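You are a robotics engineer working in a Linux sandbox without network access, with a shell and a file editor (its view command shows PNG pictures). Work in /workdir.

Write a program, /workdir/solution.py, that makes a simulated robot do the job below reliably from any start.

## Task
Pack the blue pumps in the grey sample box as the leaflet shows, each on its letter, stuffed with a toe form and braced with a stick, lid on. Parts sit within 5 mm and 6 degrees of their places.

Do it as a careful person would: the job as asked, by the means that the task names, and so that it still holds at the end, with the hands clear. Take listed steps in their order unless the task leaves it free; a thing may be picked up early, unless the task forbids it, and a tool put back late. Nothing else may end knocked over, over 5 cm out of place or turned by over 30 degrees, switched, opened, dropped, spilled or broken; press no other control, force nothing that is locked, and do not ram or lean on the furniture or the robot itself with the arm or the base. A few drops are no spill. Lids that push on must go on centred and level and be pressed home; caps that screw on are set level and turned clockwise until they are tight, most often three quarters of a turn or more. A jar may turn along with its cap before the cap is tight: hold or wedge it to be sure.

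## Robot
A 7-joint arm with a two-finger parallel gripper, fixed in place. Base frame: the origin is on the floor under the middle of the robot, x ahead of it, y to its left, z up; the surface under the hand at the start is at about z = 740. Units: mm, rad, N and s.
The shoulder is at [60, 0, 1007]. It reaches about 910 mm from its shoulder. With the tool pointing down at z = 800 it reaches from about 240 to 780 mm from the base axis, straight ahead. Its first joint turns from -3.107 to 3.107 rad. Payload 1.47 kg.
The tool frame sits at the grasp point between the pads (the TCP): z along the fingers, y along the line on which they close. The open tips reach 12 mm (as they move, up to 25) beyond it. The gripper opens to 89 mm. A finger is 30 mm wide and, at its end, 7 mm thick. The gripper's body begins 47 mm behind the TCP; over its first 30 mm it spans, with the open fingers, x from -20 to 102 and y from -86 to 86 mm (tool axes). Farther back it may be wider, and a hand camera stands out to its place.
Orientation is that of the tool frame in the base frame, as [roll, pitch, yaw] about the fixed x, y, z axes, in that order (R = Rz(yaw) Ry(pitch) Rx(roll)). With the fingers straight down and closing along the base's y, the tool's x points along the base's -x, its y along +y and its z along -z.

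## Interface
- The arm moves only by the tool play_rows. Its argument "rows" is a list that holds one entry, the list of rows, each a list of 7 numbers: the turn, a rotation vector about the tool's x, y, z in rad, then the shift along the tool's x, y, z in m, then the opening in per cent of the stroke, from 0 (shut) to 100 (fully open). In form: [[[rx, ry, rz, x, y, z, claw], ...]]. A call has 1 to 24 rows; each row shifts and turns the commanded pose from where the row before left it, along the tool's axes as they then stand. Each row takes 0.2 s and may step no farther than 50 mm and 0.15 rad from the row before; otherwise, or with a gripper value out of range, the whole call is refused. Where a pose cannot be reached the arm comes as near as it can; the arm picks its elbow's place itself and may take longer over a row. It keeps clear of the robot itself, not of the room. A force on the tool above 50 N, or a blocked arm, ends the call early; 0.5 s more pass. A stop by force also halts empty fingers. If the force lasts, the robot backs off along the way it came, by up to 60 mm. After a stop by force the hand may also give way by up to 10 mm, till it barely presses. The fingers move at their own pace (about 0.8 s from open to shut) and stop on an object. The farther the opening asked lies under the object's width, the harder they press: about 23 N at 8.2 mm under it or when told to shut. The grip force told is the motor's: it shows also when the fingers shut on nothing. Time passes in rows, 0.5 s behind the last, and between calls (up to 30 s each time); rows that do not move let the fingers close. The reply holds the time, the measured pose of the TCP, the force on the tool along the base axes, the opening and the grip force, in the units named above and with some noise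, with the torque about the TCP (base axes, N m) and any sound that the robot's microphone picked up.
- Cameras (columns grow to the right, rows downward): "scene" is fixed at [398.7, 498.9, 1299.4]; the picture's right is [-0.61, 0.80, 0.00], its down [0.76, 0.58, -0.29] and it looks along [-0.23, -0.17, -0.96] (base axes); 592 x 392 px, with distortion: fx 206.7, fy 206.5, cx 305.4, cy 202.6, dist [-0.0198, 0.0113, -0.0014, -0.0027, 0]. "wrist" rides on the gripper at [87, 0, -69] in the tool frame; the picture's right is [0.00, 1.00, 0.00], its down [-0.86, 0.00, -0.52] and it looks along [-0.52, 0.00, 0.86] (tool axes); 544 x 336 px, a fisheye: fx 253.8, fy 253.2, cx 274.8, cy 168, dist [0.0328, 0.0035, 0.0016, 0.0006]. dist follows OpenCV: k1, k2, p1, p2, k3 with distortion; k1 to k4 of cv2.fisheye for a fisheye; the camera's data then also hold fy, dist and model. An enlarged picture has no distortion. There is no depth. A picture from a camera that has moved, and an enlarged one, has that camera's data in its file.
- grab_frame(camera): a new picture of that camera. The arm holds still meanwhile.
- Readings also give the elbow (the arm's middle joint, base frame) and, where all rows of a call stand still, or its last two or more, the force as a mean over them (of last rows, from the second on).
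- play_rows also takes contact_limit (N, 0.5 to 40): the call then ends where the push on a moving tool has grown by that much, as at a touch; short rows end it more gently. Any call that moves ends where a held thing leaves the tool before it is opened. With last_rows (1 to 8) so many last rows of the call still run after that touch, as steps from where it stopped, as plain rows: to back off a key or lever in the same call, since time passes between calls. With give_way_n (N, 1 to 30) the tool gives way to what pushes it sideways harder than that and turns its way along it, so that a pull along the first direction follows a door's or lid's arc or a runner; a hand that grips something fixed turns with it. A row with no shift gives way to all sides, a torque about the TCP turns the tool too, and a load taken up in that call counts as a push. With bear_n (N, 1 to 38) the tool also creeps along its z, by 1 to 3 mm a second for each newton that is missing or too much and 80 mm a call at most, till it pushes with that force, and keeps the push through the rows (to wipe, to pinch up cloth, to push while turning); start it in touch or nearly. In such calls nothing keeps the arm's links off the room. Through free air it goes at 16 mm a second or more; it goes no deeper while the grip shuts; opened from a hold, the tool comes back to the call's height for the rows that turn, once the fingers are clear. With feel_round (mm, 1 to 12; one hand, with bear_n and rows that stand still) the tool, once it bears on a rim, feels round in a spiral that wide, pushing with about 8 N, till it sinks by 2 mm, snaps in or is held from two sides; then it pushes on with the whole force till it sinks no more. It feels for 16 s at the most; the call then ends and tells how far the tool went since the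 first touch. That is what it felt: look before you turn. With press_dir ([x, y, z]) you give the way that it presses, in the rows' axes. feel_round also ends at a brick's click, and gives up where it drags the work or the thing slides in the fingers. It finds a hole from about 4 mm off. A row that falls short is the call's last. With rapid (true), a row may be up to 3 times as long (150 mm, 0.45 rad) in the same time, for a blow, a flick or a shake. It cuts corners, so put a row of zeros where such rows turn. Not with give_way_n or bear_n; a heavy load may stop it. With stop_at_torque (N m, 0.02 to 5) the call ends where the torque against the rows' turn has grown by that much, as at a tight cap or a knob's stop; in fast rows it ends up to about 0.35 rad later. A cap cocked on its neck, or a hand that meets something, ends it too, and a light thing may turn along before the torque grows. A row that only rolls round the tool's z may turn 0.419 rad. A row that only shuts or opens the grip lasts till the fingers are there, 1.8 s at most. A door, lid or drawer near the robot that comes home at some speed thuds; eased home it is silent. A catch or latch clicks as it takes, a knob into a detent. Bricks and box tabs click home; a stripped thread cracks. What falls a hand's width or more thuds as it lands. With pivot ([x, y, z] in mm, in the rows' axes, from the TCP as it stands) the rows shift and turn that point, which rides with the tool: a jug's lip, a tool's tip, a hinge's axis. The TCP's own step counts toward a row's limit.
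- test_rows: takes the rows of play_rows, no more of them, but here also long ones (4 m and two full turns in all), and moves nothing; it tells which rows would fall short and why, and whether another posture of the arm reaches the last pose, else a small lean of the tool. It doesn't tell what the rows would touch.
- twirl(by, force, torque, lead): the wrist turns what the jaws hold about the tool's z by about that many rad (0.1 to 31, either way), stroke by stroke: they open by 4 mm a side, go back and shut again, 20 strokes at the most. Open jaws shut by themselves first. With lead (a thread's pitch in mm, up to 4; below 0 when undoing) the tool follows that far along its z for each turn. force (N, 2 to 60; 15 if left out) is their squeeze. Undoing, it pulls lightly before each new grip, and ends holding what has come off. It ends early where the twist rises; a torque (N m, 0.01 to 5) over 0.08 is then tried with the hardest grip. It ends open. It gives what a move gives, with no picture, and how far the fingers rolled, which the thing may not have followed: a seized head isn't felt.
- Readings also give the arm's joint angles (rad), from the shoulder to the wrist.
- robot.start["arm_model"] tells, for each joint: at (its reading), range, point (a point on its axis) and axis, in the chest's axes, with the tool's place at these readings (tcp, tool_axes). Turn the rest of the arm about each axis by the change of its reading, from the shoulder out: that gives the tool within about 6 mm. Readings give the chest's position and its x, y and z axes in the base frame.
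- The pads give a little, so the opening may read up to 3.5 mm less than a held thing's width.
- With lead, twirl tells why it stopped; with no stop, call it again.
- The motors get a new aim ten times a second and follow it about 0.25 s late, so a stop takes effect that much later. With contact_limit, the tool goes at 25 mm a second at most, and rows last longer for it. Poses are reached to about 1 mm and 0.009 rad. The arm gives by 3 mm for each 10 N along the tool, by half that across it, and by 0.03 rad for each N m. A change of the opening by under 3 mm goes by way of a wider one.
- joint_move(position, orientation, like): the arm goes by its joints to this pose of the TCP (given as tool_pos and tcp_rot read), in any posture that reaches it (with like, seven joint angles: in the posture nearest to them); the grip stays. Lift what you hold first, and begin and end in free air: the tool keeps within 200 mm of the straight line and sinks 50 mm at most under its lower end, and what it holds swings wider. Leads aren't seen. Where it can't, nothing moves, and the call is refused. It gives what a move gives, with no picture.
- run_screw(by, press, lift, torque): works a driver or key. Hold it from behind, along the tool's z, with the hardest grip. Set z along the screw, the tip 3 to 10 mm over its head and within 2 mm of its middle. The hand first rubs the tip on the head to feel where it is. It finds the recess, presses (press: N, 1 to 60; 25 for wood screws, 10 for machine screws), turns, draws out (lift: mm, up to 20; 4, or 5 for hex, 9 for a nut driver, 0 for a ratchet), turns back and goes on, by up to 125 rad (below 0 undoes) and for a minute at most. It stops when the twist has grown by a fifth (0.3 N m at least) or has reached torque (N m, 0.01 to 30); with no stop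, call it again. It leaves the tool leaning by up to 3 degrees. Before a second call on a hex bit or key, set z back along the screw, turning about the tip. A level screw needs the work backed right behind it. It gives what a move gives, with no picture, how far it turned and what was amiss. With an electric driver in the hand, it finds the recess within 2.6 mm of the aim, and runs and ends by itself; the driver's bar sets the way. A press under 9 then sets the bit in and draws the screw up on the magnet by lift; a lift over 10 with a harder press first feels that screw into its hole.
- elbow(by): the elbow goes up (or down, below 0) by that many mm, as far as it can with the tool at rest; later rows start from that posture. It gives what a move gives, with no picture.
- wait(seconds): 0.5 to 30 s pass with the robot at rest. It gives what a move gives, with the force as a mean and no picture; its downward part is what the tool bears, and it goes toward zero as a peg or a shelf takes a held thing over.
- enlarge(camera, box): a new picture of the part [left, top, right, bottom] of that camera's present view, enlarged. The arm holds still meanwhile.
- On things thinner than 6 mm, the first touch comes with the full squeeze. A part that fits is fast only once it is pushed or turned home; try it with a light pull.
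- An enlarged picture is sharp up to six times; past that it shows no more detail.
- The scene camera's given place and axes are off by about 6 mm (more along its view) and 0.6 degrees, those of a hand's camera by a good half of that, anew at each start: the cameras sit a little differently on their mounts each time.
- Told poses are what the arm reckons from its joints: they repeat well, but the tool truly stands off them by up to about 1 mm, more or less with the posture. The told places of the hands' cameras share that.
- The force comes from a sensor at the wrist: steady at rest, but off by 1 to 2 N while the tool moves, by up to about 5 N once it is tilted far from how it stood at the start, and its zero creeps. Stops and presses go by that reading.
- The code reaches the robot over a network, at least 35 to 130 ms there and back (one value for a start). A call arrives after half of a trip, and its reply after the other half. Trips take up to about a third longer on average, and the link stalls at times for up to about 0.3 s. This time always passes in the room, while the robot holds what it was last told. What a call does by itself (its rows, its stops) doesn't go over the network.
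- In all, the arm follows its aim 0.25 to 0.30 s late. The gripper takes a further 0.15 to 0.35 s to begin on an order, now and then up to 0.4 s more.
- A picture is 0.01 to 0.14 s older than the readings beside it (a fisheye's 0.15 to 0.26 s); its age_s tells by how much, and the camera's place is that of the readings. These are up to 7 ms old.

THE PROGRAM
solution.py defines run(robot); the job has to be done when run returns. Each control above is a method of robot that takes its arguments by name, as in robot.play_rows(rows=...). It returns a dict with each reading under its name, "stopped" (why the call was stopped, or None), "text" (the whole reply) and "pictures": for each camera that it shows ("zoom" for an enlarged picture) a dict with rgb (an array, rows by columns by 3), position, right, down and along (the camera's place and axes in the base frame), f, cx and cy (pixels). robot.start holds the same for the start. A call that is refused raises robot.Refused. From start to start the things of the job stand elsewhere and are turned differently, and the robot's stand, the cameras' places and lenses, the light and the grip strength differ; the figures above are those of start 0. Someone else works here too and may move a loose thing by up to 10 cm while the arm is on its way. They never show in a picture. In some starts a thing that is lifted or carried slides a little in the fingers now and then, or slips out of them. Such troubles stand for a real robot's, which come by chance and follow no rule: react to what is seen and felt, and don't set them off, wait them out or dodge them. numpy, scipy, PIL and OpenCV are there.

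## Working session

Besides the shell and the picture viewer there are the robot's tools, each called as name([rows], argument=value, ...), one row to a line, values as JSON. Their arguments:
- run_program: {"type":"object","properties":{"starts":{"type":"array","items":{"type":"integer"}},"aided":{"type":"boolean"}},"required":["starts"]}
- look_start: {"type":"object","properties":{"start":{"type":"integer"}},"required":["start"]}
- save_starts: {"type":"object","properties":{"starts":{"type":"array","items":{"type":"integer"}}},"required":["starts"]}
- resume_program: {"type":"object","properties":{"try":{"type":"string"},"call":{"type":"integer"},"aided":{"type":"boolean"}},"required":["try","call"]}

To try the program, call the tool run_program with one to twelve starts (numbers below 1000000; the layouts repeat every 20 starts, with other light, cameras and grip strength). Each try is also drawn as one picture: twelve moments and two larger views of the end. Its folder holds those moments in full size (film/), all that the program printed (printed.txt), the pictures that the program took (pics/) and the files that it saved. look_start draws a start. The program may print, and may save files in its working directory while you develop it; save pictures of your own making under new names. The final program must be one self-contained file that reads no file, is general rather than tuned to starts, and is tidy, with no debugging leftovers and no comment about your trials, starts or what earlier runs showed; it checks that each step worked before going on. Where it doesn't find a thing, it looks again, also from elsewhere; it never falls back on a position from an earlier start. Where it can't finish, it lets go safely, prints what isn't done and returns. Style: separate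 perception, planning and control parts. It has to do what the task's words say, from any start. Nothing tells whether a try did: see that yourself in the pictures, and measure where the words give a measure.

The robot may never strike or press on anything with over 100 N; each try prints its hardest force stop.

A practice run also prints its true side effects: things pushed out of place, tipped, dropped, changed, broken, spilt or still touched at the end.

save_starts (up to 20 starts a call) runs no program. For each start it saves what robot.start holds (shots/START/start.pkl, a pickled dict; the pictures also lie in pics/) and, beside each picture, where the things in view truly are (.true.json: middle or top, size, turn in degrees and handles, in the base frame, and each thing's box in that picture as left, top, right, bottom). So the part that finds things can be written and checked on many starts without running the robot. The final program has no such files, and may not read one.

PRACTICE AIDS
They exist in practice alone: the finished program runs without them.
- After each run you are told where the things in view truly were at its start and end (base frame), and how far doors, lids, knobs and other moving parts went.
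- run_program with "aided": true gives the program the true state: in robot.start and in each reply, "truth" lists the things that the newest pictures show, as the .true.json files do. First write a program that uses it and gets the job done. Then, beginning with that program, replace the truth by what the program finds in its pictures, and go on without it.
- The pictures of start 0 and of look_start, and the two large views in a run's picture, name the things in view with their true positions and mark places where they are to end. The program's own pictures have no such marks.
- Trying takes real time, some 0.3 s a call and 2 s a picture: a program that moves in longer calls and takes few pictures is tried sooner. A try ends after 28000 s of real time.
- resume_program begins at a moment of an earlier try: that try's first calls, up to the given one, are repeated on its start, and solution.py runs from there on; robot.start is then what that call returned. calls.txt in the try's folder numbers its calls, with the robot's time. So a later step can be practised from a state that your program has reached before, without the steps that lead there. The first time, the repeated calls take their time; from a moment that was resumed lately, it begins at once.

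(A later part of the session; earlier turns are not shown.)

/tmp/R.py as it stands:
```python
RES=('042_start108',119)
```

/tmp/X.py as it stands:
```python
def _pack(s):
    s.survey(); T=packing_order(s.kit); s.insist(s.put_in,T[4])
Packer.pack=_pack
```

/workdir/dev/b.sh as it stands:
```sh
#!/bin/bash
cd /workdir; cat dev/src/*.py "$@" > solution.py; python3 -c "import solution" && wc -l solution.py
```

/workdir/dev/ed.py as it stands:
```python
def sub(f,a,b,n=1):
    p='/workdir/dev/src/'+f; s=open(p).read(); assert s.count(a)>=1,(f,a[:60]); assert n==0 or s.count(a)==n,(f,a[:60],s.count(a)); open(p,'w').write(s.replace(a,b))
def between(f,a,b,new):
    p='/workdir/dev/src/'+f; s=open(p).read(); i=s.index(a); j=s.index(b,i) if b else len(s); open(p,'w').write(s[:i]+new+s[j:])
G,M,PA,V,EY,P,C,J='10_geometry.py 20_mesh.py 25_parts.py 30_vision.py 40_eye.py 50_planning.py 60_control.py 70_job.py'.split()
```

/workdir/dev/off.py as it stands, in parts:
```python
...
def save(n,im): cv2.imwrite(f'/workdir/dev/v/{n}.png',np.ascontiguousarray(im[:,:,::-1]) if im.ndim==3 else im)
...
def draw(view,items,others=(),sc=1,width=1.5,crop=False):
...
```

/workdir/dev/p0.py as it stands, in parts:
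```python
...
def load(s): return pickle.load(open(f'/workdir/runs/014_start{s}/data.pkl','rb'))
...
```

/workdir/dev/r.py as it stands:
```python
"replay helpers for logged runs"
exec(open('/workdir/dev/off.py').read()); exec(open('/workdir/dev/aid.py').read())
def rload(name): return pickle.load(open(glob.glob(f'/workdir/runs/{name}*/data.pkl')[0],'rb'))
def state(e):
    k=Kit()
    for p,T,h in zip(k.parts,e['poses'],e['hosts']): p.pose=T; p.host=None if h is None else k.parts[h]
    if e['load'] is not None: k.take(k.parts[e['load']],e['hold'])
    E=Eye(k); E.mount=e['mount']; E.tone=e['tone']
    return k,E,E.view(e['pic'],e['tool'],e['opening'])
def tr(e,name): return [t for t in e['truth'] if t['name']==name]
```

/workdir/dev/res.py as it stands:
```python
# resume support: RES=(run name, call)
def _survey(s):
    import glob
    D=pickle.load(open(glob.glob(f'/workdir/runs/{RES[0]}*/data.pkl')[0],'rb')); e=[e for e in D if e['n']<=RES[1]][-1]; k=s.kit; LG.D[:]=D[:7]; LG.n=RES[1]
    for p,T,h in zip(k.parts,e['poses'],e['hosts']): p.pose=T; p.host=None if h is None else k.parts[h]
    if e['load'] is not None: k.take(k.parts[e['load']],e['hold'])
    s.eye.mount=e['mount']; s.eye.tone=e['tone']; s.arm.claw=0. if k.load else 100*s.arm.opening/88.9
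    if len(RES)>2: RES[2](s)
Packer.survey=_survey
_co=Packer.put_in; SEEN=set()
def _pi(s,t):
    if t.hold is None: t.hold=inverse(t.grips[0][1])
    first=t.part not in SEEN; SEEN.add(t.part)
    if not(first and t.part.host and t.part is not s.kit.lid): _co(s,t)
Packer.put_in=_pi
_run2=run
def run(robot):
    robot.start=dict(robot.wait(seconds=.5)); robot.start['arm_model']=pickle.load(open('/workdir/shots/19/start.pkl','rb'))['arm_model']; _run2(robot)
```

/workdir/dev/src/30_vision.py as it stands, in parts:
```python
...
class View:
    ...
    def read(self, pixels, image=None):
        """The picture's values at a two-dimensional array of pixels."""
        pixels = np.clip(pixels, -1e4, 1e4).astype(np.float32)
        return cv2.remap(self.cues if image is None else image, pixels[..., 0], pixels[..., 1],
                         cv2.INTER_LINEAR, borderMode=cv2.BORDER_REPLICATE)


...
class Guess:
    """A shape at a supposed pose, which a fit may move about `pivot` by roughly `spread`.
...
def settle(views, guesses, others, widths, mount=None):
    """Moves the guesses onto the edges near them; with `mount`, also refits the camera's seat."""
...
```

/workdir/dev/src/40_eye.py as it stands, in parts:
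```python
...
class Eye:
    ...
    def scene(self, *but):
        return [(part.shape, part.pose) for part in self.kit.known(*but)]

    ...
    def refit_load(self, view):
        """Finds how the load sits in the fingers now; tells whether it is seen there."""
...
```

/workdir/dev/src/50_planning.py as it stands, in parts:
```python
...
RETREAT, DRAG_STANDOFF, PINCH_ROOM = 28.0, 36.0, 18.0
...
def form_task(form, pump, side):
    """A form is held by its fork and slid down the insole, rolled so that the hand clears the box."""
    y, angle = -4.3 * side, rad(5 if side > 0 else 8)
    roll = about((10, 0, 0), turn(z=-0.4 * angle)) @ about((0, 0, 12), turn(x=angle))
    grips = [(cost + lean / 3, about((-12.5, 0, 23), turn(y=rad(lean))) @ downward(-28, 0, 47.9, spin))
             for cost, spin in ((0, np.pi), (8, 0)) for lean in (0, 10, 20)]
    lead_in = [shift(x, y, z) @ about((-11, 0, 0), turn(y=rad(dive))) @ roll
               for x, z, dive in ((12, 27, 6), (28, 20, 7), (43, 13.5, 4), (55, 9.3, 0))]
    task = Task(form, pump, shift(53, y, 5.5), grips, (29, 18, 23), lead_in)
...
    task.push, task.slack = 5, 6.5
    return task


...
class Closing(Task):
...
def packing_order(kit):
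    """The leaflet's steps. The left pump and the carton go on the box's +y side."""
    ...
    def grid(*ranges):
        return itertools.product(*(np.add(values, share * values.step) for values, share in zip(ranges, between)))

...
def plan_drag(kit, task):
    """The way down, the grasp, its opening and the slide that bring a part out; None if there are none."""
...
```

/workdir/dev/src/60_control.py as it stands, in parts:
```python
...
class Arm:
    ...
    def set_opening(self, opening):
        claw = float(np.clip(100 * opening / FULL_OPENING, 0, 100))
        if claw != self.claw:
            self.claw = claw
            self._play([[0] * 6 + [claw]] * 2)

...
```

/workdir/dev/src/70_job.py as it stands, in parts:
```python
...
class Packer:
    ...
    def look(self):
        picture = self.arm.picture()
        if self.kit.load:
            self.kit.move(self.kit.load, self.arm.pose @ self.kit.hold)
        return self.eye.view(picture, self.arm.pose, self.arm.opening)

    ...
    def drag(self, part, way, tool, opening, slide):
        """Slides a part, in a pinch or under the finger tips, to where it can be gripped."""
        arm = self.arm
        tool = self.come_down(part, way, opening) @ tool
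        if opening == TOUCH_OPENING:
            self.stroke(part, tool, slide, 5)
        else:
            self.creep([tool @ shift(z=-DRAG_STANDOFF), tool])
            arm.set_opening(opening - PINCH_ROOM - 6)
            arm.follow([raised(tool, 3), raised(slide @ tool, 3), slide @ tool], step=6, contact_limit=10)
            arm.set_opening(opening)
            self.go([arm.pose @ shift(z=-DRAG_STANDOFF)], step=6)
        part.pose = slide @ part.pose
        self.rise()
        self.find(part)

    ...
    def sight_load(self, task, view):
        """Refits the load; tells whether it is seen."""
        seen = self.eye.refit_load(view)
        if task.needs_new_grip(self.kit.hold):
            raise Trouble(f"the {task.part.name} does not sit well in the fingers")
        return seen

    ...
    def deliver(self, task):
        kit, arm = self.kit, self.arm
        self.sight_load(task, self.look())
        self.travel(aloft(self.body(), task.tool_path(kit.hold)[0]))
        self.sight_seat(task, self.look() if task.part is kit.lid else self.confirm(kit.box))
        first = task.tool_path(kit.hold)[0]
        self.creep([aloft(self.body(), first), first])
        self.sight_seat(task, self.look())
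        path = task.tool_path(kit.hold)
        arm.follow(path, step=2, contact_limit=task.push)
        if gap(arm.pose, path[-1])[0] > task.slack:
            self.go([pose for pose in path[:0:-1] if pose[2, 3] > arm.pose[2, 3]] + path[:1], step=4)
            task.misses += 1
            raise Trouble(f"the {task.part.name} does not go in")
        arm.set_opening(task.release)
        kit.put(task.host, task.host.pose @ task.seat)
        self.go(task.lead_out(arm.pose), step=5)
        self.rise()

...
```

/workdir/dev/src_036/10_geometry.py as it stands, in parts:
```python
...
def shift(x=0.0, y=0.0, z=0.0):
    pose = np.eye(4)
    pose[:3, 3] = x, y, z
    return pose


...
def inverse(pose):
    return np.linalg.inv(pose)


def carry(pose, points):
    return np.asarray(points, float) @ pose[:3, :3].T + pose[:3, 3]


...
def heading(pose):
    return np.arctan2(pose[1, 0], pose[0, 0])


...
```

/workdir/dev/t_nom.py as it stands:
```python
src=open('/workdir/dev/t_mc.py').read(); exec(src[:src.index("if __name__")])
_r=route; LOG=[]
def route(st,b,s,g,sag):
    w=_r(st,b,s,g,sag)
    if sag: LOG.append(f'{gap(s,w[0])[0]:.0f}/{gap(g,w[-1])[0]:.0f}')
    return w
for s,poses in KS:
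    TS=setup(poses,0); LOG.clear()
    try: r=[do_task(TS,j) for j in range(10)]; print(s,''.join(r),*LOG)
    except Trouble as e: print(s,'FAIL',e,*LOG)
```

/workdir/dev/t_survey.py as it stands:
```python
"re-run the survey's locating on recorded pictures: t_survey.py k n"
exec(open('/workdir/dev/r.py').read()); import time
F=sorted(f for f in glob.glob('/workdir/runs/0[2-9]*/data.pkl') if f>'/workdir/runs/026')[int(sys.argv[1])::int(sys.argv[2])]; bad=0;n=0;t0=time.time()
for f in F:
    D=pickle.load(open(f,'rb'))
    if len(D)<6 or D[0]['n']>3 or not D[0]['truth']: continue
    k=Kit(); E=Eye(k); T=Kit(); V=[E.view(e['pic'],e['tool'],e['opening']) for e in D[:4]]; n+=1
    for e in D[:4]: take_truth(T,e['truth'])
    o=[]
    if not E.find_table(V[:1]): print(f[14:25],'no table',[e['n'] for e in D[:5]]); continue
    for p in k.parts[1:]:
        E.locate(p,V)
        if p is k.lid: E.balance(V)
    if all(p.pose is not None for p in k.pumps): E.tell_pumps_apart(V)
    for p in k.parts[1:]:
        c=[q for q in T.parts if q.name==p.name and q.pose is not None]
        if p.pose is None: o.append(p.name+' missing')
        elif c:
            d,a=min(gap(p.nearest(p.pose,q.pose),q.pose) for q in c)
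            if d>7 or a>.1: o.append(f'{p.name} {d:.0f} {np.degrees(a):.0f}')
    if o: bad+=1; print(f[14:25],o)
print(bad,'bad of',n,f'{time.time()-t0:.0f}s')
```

```bash
cd /workdir && export OMP_NUM_THREADS=1 OPENBLAS_NUM_THREADS=1 && cat > /tmp/t.py <<'EOF'
exec(open('/workdir/dev/r.py').read())
D=rload('046_start108')
for i in range(9,40,3):
    e=D[i]; k,E,v=state(e); S=inverse(k.station.pose); f=[p for p in k.forms if not p.host][0]; task=packing_order(k)[4]; pl=plan_drag(k,task)
    g=inverse(f.pose)@pl[1]
    print(i,(S@f.pose)[:2,3].round(),round(np.degrees(heading(S@f.pose))),'op',round(e['opening']),'z',g[:3,2].round(2),'y',g[:3,1].round(2),'slide',(S[:3,:3]@pl[3][:3,3]).round())
save('a',grid([D[i]['pic']['rgb'] for i in (12,15)],2))
EOF
python3 /tmp/t.py; sed -n 147,158p runs/046*/calls.txt
```

```text
9 [ 347. -149.] -92 op 4 z [-0.3  0.8 -0.4] y [ 0.9  0.3 -0.2] slide [-90. -52.   0.]
12 [ 320. -154.] -94 op 75 z [-0.7  0.5 -0.5] y [ 0.6  0.8 -0.1] slide [ -64. -111.    0.]
15 [ 320. -154.] -94 op 75 z [-0.7  0.5 -0.5] y [ 0.6  0.8 -0.1] slide [ -64. -111.    0.]
18 [ 322. -158.] -92 op 75 z [-0.6  0.6 -0.5] y [0.7 0.7 0. ] slide [ -58. -100.    0.]
21 [ 323. -160.] -94 op 75 z [-0.6  0.6 -0.5] y [0.7 0.7 0. ] slide [ -58. -100.    0.]
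24 [ 324. -162.] -92 op 74 z [-0.6  0.6 -0.5] y [0.7 0.7 0. ] slide [ -58. -100.    0.]
27 [ 325. -165.] -90 op 74 z [-0.6  0.6 -0.5] y [0.7 0.7 0. ] slide [ -58. -100.    0.]
30 [ 326. -168.] -90 op 74 z [-0.6  0.6 -0.5] y [0.7 0.7 0. ] slide [ -58. -100.    0.]
33 [ 325. -170.] -91 op 74 z [-0.6  0.6 -0.5] y [0.7 0.7 0. ] slide [-99. -99.   0.]
36 [ 327. -173.] -90 op 76 z [-0.4  0.6 -0.7] y [0.8 0.6 0. ] slide [-91. -91.   0.]
39 [ 325. -180.] -101 op 76 z [-0.5  0.5 -0.7] y [0.7 0.7 0. ] slide [-82. -82.   0.]
147 310.9 s grab_frame
148 313.4 s play_rows
149 315.1 s play_rows
150 318.7 s play_rows
151 322.1 s play_rows
152 323.7 s play_rows
153 325.8 s play_rows
154 330.1 s play_rows
155 333.4 s play_rows
156 334.5 s play_rows
157 334.6 s grab_frame
158 341.8 s play_rows
```

View /workdir/dev/v/a.png

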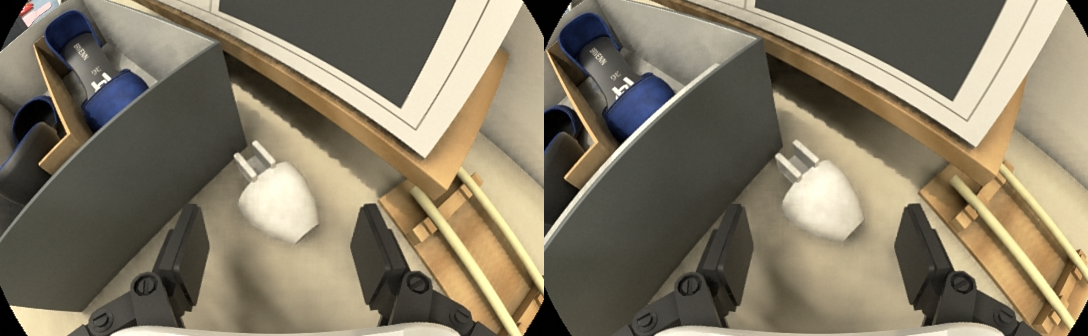

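```bash
cd /workdir && cat > /tmp/e.py <<'EOF'
exec(open('dev/ed.py').read())
sub(P,'''    task.handholds = [(0.7, 0, 3.5, 90, 61.5), (-24, 0, 14, 0, 18), (1.5, 0, 3.5, 45, 57), (1.5, 0, 3.5, -45, 57)]
''','''    task.handholds = [(0.7, 0, 3.5, 90, 61.5), (-24, 0, 14, 0, 18), (1.5, 0, 3.5, 45, 56), (1.5, 0, 3.5, -45, 56)]
''')
sub(J,'arm.set_opening(opening - PINCH_ROOM - 6)','arm.set_opening(opening - PINCH_ROOM - (16 if part in self.kit.forms else 6))')
EOF
python3 /tmp/e.py;  echo "RES=('046_start108',140)" > /tmp/R.py; dev/b.sh dev/log.py dev/res.py /tmp/R.py /tmp/X.py
```

```text
2289 solution.py
```

resume_program(try="046_start108", call=141, aided=true)

```text
start 108: the program ran to its end; ended at 1167 s after 366 calls; force stops 0; side effects: none; picture: runs/047_start108/film.png
truly, at the start (base frame, mm): sample box middle [343.0, 404.0, 787.0], turned -40.0 degrees; sample box lid middle [108.0, 581.0, 756.0], turned 44.0 degrees; box divider middle [254.0, 263.0, 775.0], turned -43.0 degrees; left blue pump middle [558.0, 107.0, 781.0], turned -134.0 degrees; pulp toe form middle [545.0, 266.0, 755.0], turned -146.0 degrees; shoe stick middle [675.0, 263.0, 759.0], turned -149.0 degrees; right blue pump middle [490.0, 46.0, 781.0], turned -135.0 degrees; pulp toe form middle [639.0, 159.0, 755.0], turned -136.0 degrees; shoe stick middle [711.0, 285.0, 759.0], turned -149.0 degrees; drying sachet middle [697.0, 124.0, 748.0], turned -39.0 degrees; leaflet middle [510.0, 510.0, 963.0], turned -45.0 degrees; stick rest middle [692.0, 274.0, 750.0], turned -59.0 degrees
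truly, at the end (base frame, mm): sample box middle [343.0, 404.0, 787.0], turned -40.0 degrees; sample box lid middle [108.0, 581.0, 756.0], turned 44.0 degrees; box divider middle [325.0, 420.0, 777.0], turned 140.0 degrees; left blue pump middle [351.0, 450.0, 783.0], turned -130.0 degrees; pulp toe form middle [555.0, 326.0, 755.0], turned -170.0 degrees; shoe stick middle [675.0, 263.0, 759.0], turned -149.0 degrees; right blue pump middle [292.0, 381.0, 783.0], turned 50.0 degrees; pulp toe form middle [393.0, 416.0, 763.0], turned -128.0 degrees; shoe stick middle [711.0, 285.0, 759.0], turned -149.0 degrees; drying sachet middle [697.0, 124.0, 748.0], turned -39.0 degrees; leaflet middle [510.0, 510.0, 963.0], turned -45.0 degrees; stick rest middle [692.0, 274.0, 750.0], turned -59.0 degrees; flannel middle [742.0, -97.0, 757.0], its own corners [[656.0, -161.0, 742.0], [757.0, -135.0, 742.0], [834.0, -45.0, 741.0], [714.0, -35.0, 741.0]], 23% lying open
```

```bash
cd /workdir && cut -c1-130 runs/047*/log.txt | head -24
```

```text
[295|140] FETCH toe form
[302|144]   #7 locat toe form OK m0.63 n133 c0.90 (-1.1,0.6,0.5,-0.3|t0/0) 
[302|144] PRINT Once more: the toe form is not where it was.
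[303|145] FETCH toe form
[303|145] DRAG toe form
[313|149]   q [ -23   24   35  121   65   53 -128] r 533
[313|150]   #8 locat toe form OK m0.58 n105 c0.94 (-1.0,0.5,0.5,-0.4|t0/0) 
[320|152]   #9 still toe form OK m0.65 n160 c0.93 (-1.0,0.5,0.5,-0.4|t0/0) fit(-0.7,0.5,0.5,-0.4|t0/0)
[327|155]   STOP row 6: the held thing left the tool; the comman F [ 0.3 -0.6 -0.5] w 40.3
[340|161]   q [-19 -15  39 133  20  29 -15] r 515
[340|162]   #10 locat toe form OK m0.62 n70 c0.92 (-1.8,1.0,0.5,1.5|t0/0) 
[340|162] DRAG toe form
[348|165]   #11 locat toe form OK m0.64 n110 c0.91 (-2.0,0.6,0.5,1.2|t0/0) 
[354|167]   #12 still toe form OK m0.69 n153 c0.94 (-2.0,0.6,0.5,1.2|t0/0) fit(-1.0,0.3,0.5,0.4|t0/0)
[375|176]   #13 locat toe form OK m0.58 n67 c0.93 (-1.6,1.3,0.5,0.9|t0/0) 
[375|176] DRAG toe form
[383|179]   #14 locat toe form OK m0.68 n104 c0.94 (-1.5,0.9,0.5,0.5|t0/0) 
[387|181]   #15 still toe form OK m0.70 n152 c0.94 (-1.5,0.9,0.5,0.5|t0/0) fit(-0.9,0.9,0.5,-0.3|t0/0)
[409|190]   #16 locat toe form OK m0.59 n67 c0.93 (-2.3,0.8,0.5,1.8|t0/0) 
[409|190] DRAG toe form
[417|193]   #17 locat toe form OK m0.58 n109 c0.95 (-2.0,0.7,0.5,1.5|t0/0) 
[422|195]   #18 still toe form OK m0.68 n157 c0.77 (-2.0,0.7,0.5,1.5|t0/0) fit(-1.4,0.4,0.5,0.3|t0/0)
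[426|197]   STOP row 2: the held thing left the tool; the comman F [ 0.1 -0.2  0.1] w 40.3
[447|206]   #19 locat toe form OK m0.59 n67 c0.80 (-1.4,-1.2,0.5,-3.5|t0/0) 
```

```bash
cd /workdir && cat > /tmp/e.py <<'EOF'
exec(open('dev/ed.py').read())
sub(P,', (1.5, 0, 3.5, 45, 56), (1.5, 0, 3.5, -45, 56)]',']')
sub(J,'arm.set_opening(opening - PINCH_ROOM - (16 if part in self.kit.forms else 6))','arm.set_opening(opening - PINCH_ROOM - 6)')
EOF
python3 /tmp/e.py; grep -n "handholds\|overreach" dev/src/50_planning.py | cut -c1-170; cat /tmp/R.py /tmp/X.py; dev/b.sh dev/log.py dev/res.py /tmp/R.py /tmp/X.py; ls runs | tail -3
```

```text
179:    `handholds` (x, y, height of the tips, direction, width) or, failing that, by one of its `tops`.
180:    On a rounded top the fingers have to `overreach`, so that they bear on the far slope.
190:        self.handholds, self.tops, self.overreach = [], [], 0
231:    task.handholds = [(x, 0, 57, 0, 2.6) for x in (-100, -50, 0, 50, 100)]
240:    task.handholds = [(-72, 26.5, 45, 0, 6), (-72, -26.5, 45, 0, 6), (-92, 0, 42, 0, 59), (50, -5 * side, 4, 0, 68)]
253:    task.handholds = [(0.7, 0, 3.5, 90, 61.5), (-24, 0, 14, 0, 18)]
254:    task.tops, task.overreach = [(4, 0, 20), (9, 0, 19)], 14
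270:        self.handholds = [(x, 0, -2.6, 0, 7) for x in (-60, 0, 60)]
287:    task.handholds = [(0, 0, 4, 90, length), *((x, 0, 4, 0, width) for x in (-14, 0, 14))]
415:    for x, y, z, spin, width in task.handholds:
427:            yield cost, shift(*task.overreach * tool[:2, 2]) @ tool, TOUCH_OPENING
452:                extra += task.overreach * (1 + unit(slide[:3, 3]) @ tool[:3, 2])
RES=('046_start108',140)
def _pack(s):
    s.survey(); T=packing_order(s.kit); s.insist(s.put_in,T[4])
Packer.pack=_pack
2289 solution.py
045_start108
046_start108
047_start108
```

resume_program(try="046_start108", call=141, aided=true)

```text
start 108: the program ran to its end; ended at 455 s after 75 calls; force stops 0; side effects: none; picture: runs/048_start108/film.png
truly, at the start (base frame, mm): sample box middle [343.0, 404.0, 787.0], turned -40.0 degrees; sample box lid middle [108.0, 581.0, 756.0], turned 44.0 degrees; box divider middle [254.0, 263.0, 775.0], turned -43.0 degrees; left blue pump middle [558.0, 107.0, 781.0], turned -134.0 degrees; pulp toe form middle [545.0, 266.0, 755.0], turned -146.0 degrees; shoe stick middle [675.0, 263.0, 759.0], turned -149.0 degrees; right blue pump middle [490.0, 46.0, 781.0], turned -135.0 degrees; pulp toe form middle [639.0, 159.0, 755.0], turned -136.0 degrees; shoe stick middle [711.0, 285.0, 759.0], turned -149.0 degrees; drying sachet middle [697.0, 124.0, 748.0], turned -39.0 degrees; leaflet middle [510.0, 510.0, 963.0], turned -45.0 degrees; stick rest middle [692.0, 274.0, 750.0], turned -59.0 degrees
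truly, at the end (base frame, mm): sample box middle [343.0, 404.0, 787.0], turned -40.0 degrees; sample box lid middle [108.0, 581.0, 756.0], turned 44.0 degrees; box divider middle [325.0, 420.0, 777.0], turned 140.0 degrees; left blue pump middle [351.0, 450.0, 783.0], turned -130.0 degrees; pulp toe form middle [251.0, 416.0, 763.0], turned 51.0 degrees; shoe stick middle [675.0, 263.0, 759.0], turned -149.0 degrees; right blue pump middle [292.0, 381.0, 783.0], turned 50.0 degrees; pulp toe form middle [393.0, 416.0, 763.0], turned -128.0 degrees; shoe stick middle [711.0, 285.0, 759.0], turned -149.0 degrees; drying sachet middle [697.0, 124.0, 748.0], turned -39.0 degrees; leaflet middle [510.0, 510.0, 963.0], turned -45.0 degrees
```

```bash
cd /workdir && cut -c1-130 $(ls -d runs/* | tail -1)/log.txt | head -30
```

```text
[295|140] FETCH toe form
[302|144]   #7 locat toe form OK m0.63 n132 c0.91 (-1.1,0.6,0.5,-0.3|t0/0) 
[302|144] PRINT Once more: the toe form is not where it was.
[303|145] FETCH toe form
[303|145] DRAG toe form
[313|149]   q [ -18   19   44  127   89   26 -129] r 563
[313|150]   #8 locat toe form OK m0.62 n42 c0.86 (-0.8,0.7,0.5,0.4|t0/0) 
[317|152]   #9 still toe form OK m0.66 n114 c0.84 (-0.8,0.7,0.5,0.4|t0/0) fit(-0.7,0.4,0.5,-0.5|t0/0)
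[321|154]   STOP row 5: the force on the tool changed by as much F [ 0.4 -0.5  0.7] w 3.9
[336|161]   #10 locat toe form OK m0.63 n71 c0.95 (-1.5,0.9,0.5,0.4|t0/0) 
[336|161] DRAG toe form
[345|165]   #11 locat toe form OK m0.55 n122 c0.88 (-1.3,0.7,0.5,0.4|t0/0) 
[349|167]   #12 still toe form OK m0.58 n128 c0.76 (-1.3,0.7,0.5,0.4|t0/0) fit(-1.1,0.1,0.5,-0.0|t0/0)
[353|169]   STOP row 5: the force on the tool changed by as much F [ 0.4  0.  -0.4] w 3.9
[356|170]   STOP row 11: the held thing left the tool; the comma F [ 0.2 -0.2 -0.3] w 0.0
[366|175]   #13 locat toe form OK m0.55 n69 c0.94 (-1.1,0.7,0.5,1.0|t0/0) 
[366|175] DRAG toe form
[376|179]   #14 locat toe form OK m0.67 n82 c0.95 (-0.8,0.3,0.5,-0.1|t0/0) 
[380|181]   #15 still toe form OK m0.72 n128 c0.93 (-0.8,0.3,0.5,-0.1|t0/0) fit(-0.6,0.1,0.5,-0.6|t0/0)
[391|184]   short 3.3 0.006 q [  12   35   -8  106   60   67 -158]
[403|190]   #16 locat toe form OK m0.71 n65 c0.96 (-1.6,1.0,0.5,0.6|t0/0) 
[410|194]   #17 locat toe form OK m0.67 n136 c0.90 (-1.7,0.6,0.5,-0.0|t0/0) 
[414|196]   #18 still toe form OK m0.58 n146 c0.80 (-1.7,0.6,0.5,-0.0|t0/0) fit(-2.1,0.6,0.5,-0.5|t0/0)
[418|198]   shut 17.9
[424|200] DELIVER toe form
[424|201]   #19 refit toe form OK m0.58 n91 c0.50 (-1.7,-0.1,0.3,0.5|t1/0) dh [-0.   0.3 -0.5] [ 0.7 -0.  -0.4]
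[436|206]   #20 locat box OK m0.54 n144 c0.52 (-0.4,0.5,0.0,-0.1|t0/0) 
[436|206]   #20 refit toe form OK m0.47 n92 c0.54 (-3.7,1.7,2.0,1.1|t10/11) dh [ 0.1 -0.9 -0.9] [0.  0.1 0.7]
[436|206]   #20 track right pump OK m0.52 n255 c0.64 (-0.6,-0.5,-0.5,-0.1|t1/0) 
[442|208]   #21 refit toe form OK m0.60 n90 c0.49 (-2.8,1.6,1.9,0.4|t10/10) dh [-0.2  0.4  0.3] [-0.4 -0.4  0.2]
```

```bash
cd /workdir && export OMP_NUM_THREADS=1 OPENBLAS_NUM_THREADS=1 && grep -B7 -A1 "does not sit well" runs/042_start107/log.txt | cut -c1-150; (python3 dev/t_nom.py > /tmp/nom.txt 2>&1 &) ; timeout 500 python3 dev/t_survey.py 0 3; cat /tmp/nom.txt | cut -c1-60
```

```text
[376|176] SEATED stick est [-1.3  0.7 -0.1] 0.1 true [-0.7  0.5 -0.3] -5.1
[376|176] FETCH stick
[386|180]   #45 locat stick OK m0.77 n107 c0.70 (0.1,0.1,0.0,-0.2|t0/9) 
[391|182]   #46 still stick OK m0.79 n124 c0.86 (0.1,0.1,0.0,-0.2|t0/9) fit(-0.1,0.2,0.0,-0.2|t0/9)
[395|184]   shut 6.7
[402|186] DELIVER stick
[402|187]   #47 refit stick OK m0.69 n37 c0.90 (-6.2,-0.3,0.7,-0.0|t19/13) dh [-5.8  0.4 -1.3] [ -0.7 -19.2   0.1]
[402|187] PRINT Once more: the stick does not sit well in the fingers.
[404|188] PUT_BACK 
[428|196] FETCH stick
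[436|200]   #48 locat stick OK m0.79 n105 c0.82 (-0.2,-0.3,0.0,-0.2|t0/9) 
[440|202]   #49 still stick OK m0.75 n123 c0.84 (-0.2,-0.3,0.0,-0.2|t0/9) fit(1.2,0.1,0.0,-0.1|t0/9)
[444|204]   shut 6.7
[450|206] DELIVER stick
[450|207]   #50 refit stick OK m0.58 n40 c0.56 (-5.3,0.0,-0.6,-0.7|t22/8) dh [-6.2 -0.2 -0.3] [  0.  -22.1   0.5]
[450|207] PRINT Once more: the stick does not sit well in the fingers.
[452|208] PUT_BACK 
0 bad of 24 221s
```

```bash
cd /workdir && export OMP_NUM_THREADS=1 OPENBLAS_NUM_THREADS=1 && cat > /tmp/t.py <<'EOF'
exec(open('/workdir/dev/r.py').read())
D=rload('042_start107'); ims=[]
for i in (47,50):
    e=D[i]; k,E,v=state(e); h0=k.hold; load=k.load
    g=Guess(load.shape,h0,load.legible*(min(.7,load.shape.radius/180),.6,3,.03,.04,.03),shift(z=12),rides=True); settle([v],[g],E.scene(load),(2.5,1.4,.9)); print('firm',g.merit,g.seen,g.support)
    E.refit_load(v)
    ims+=[draw(v,[(load.shape,v.tool@h)],v.hand,sc=2)[100:560,300:800] for h in (g.pose,k.hold)]
    print([(t['centre'],t.get('tilt')) for t in tr(e,'shoe stick')],carry(v.tool@h0,(0,0,0)))
save('a',grid(ims,4))
EOF
python3 /tmp/t.py; cat /tmp/nom.txt | cut -c1-40
```

```text
firm 0.5202791482383334 47.400000000000006 0.6080899749452252
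[([692.0, 230.0, 857.0], 13), ([346.0, 458.0, 780.0], 29)] [691.6 230.3 856.3]
firm 0.39449500967689716 47.400000000000006 0.46107644590928487
[([716.0, 206.0, 859.0], 8), ([346.0, 458.0, 780.0], 29)] [715.2 206.5 858.1]
```

View /workdir/dev/v/a.png

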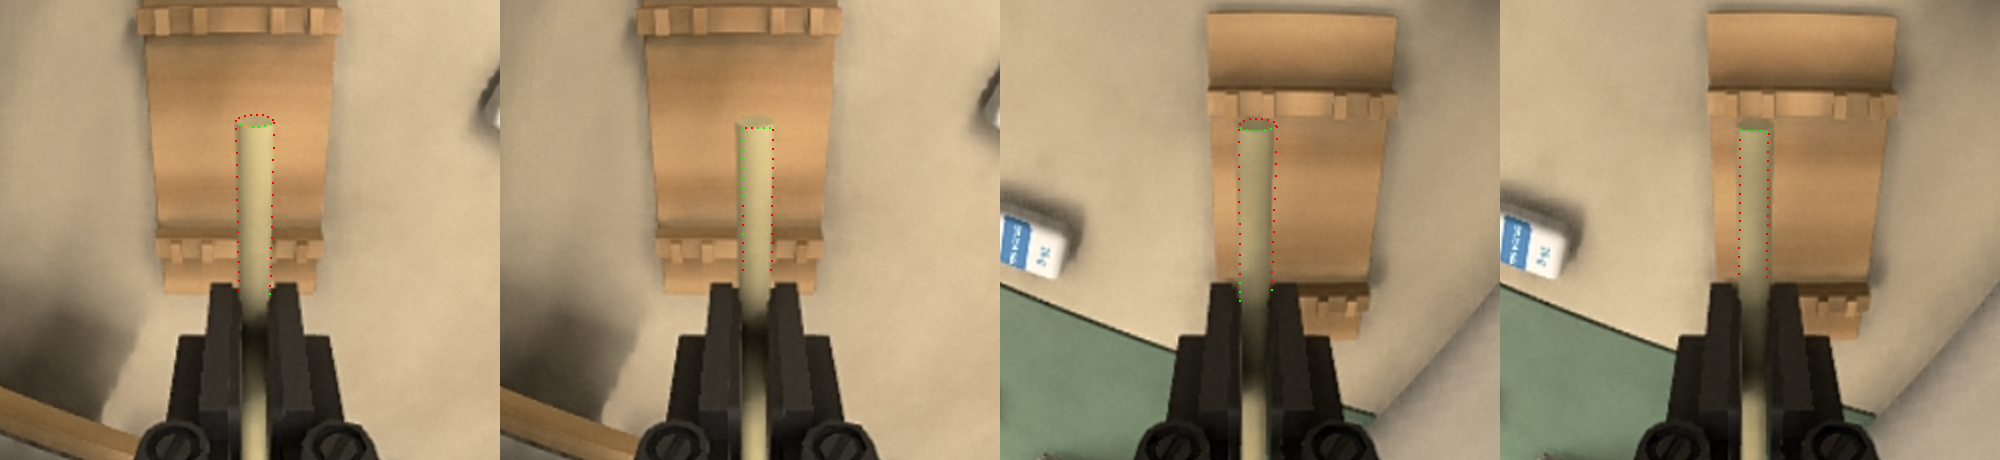

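```bash
cd /workdir && cat > /tmp/e.py <<'EOF'
exec(open('dev/ed.py').read())
sub(J,'''        self.sight_load(task, self.look())
''','''        if task.part not in kit.sticks:  # A stick hardly shows against the table.
            self.sight_load(task, self.look())
''')
EOF
python3 /tmp/e.py; sleep 100; cat /tmp/nom.txt | cut -c1-40; pgrep -f t_nom
```

```text
20 dD 26/26 26/26 26/26 26/26 26/26 94/2
21 dD 26/26 26/26 26/26 26/26 26/26 130/
22 DdD 26/26 26/26 26/26 26/26 26/26 94/
23 dD 26/26 26/26 26/26 26/26 26/26 94/2
24 bdD 26/26 26/26 26/26 26/26 26/26 94/
25 bdD 26/26 26/26 26/26 26/26 26/26 94/
26 dD 26/26 26/26 26/26 26/26 26/26 94/2
27 DdD 26/26 26/26 26/26 26/26 26/26 94/
28 dD 26/26 26/26 26/26 26/26 26/26 94/2
29 dD 26/26 26/26 26/26 26/26 26/26 94/2
31 DdD 26/26 26/26 26/26 26/26 26/26 94/
36 d 26/26 26/26 26/26 26/26 26/26 94/26
10 dD 26/26 26/26 26/26 26/26 26/26 26/2
12 dD 26/26 26/26 26/26 26/26 26/26 94/2
13 dD 26/26 26/26 26/26 26/26 26/26 26/2
14 dD 26/26 26/26 26/26 26/26 26/26 94/2
17 dD 26/26 26/26 26/26 26/26 26/26 60/2
18 dD 26/26 26/26 26/26 26/26 26/26 26/9
19 dD 26/26 26/26 26/26 26/26 26/26 60/2
```

```bash
cd /workdir && dev/b.sh dev/log.py
```

```text
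2268 solution.py
```

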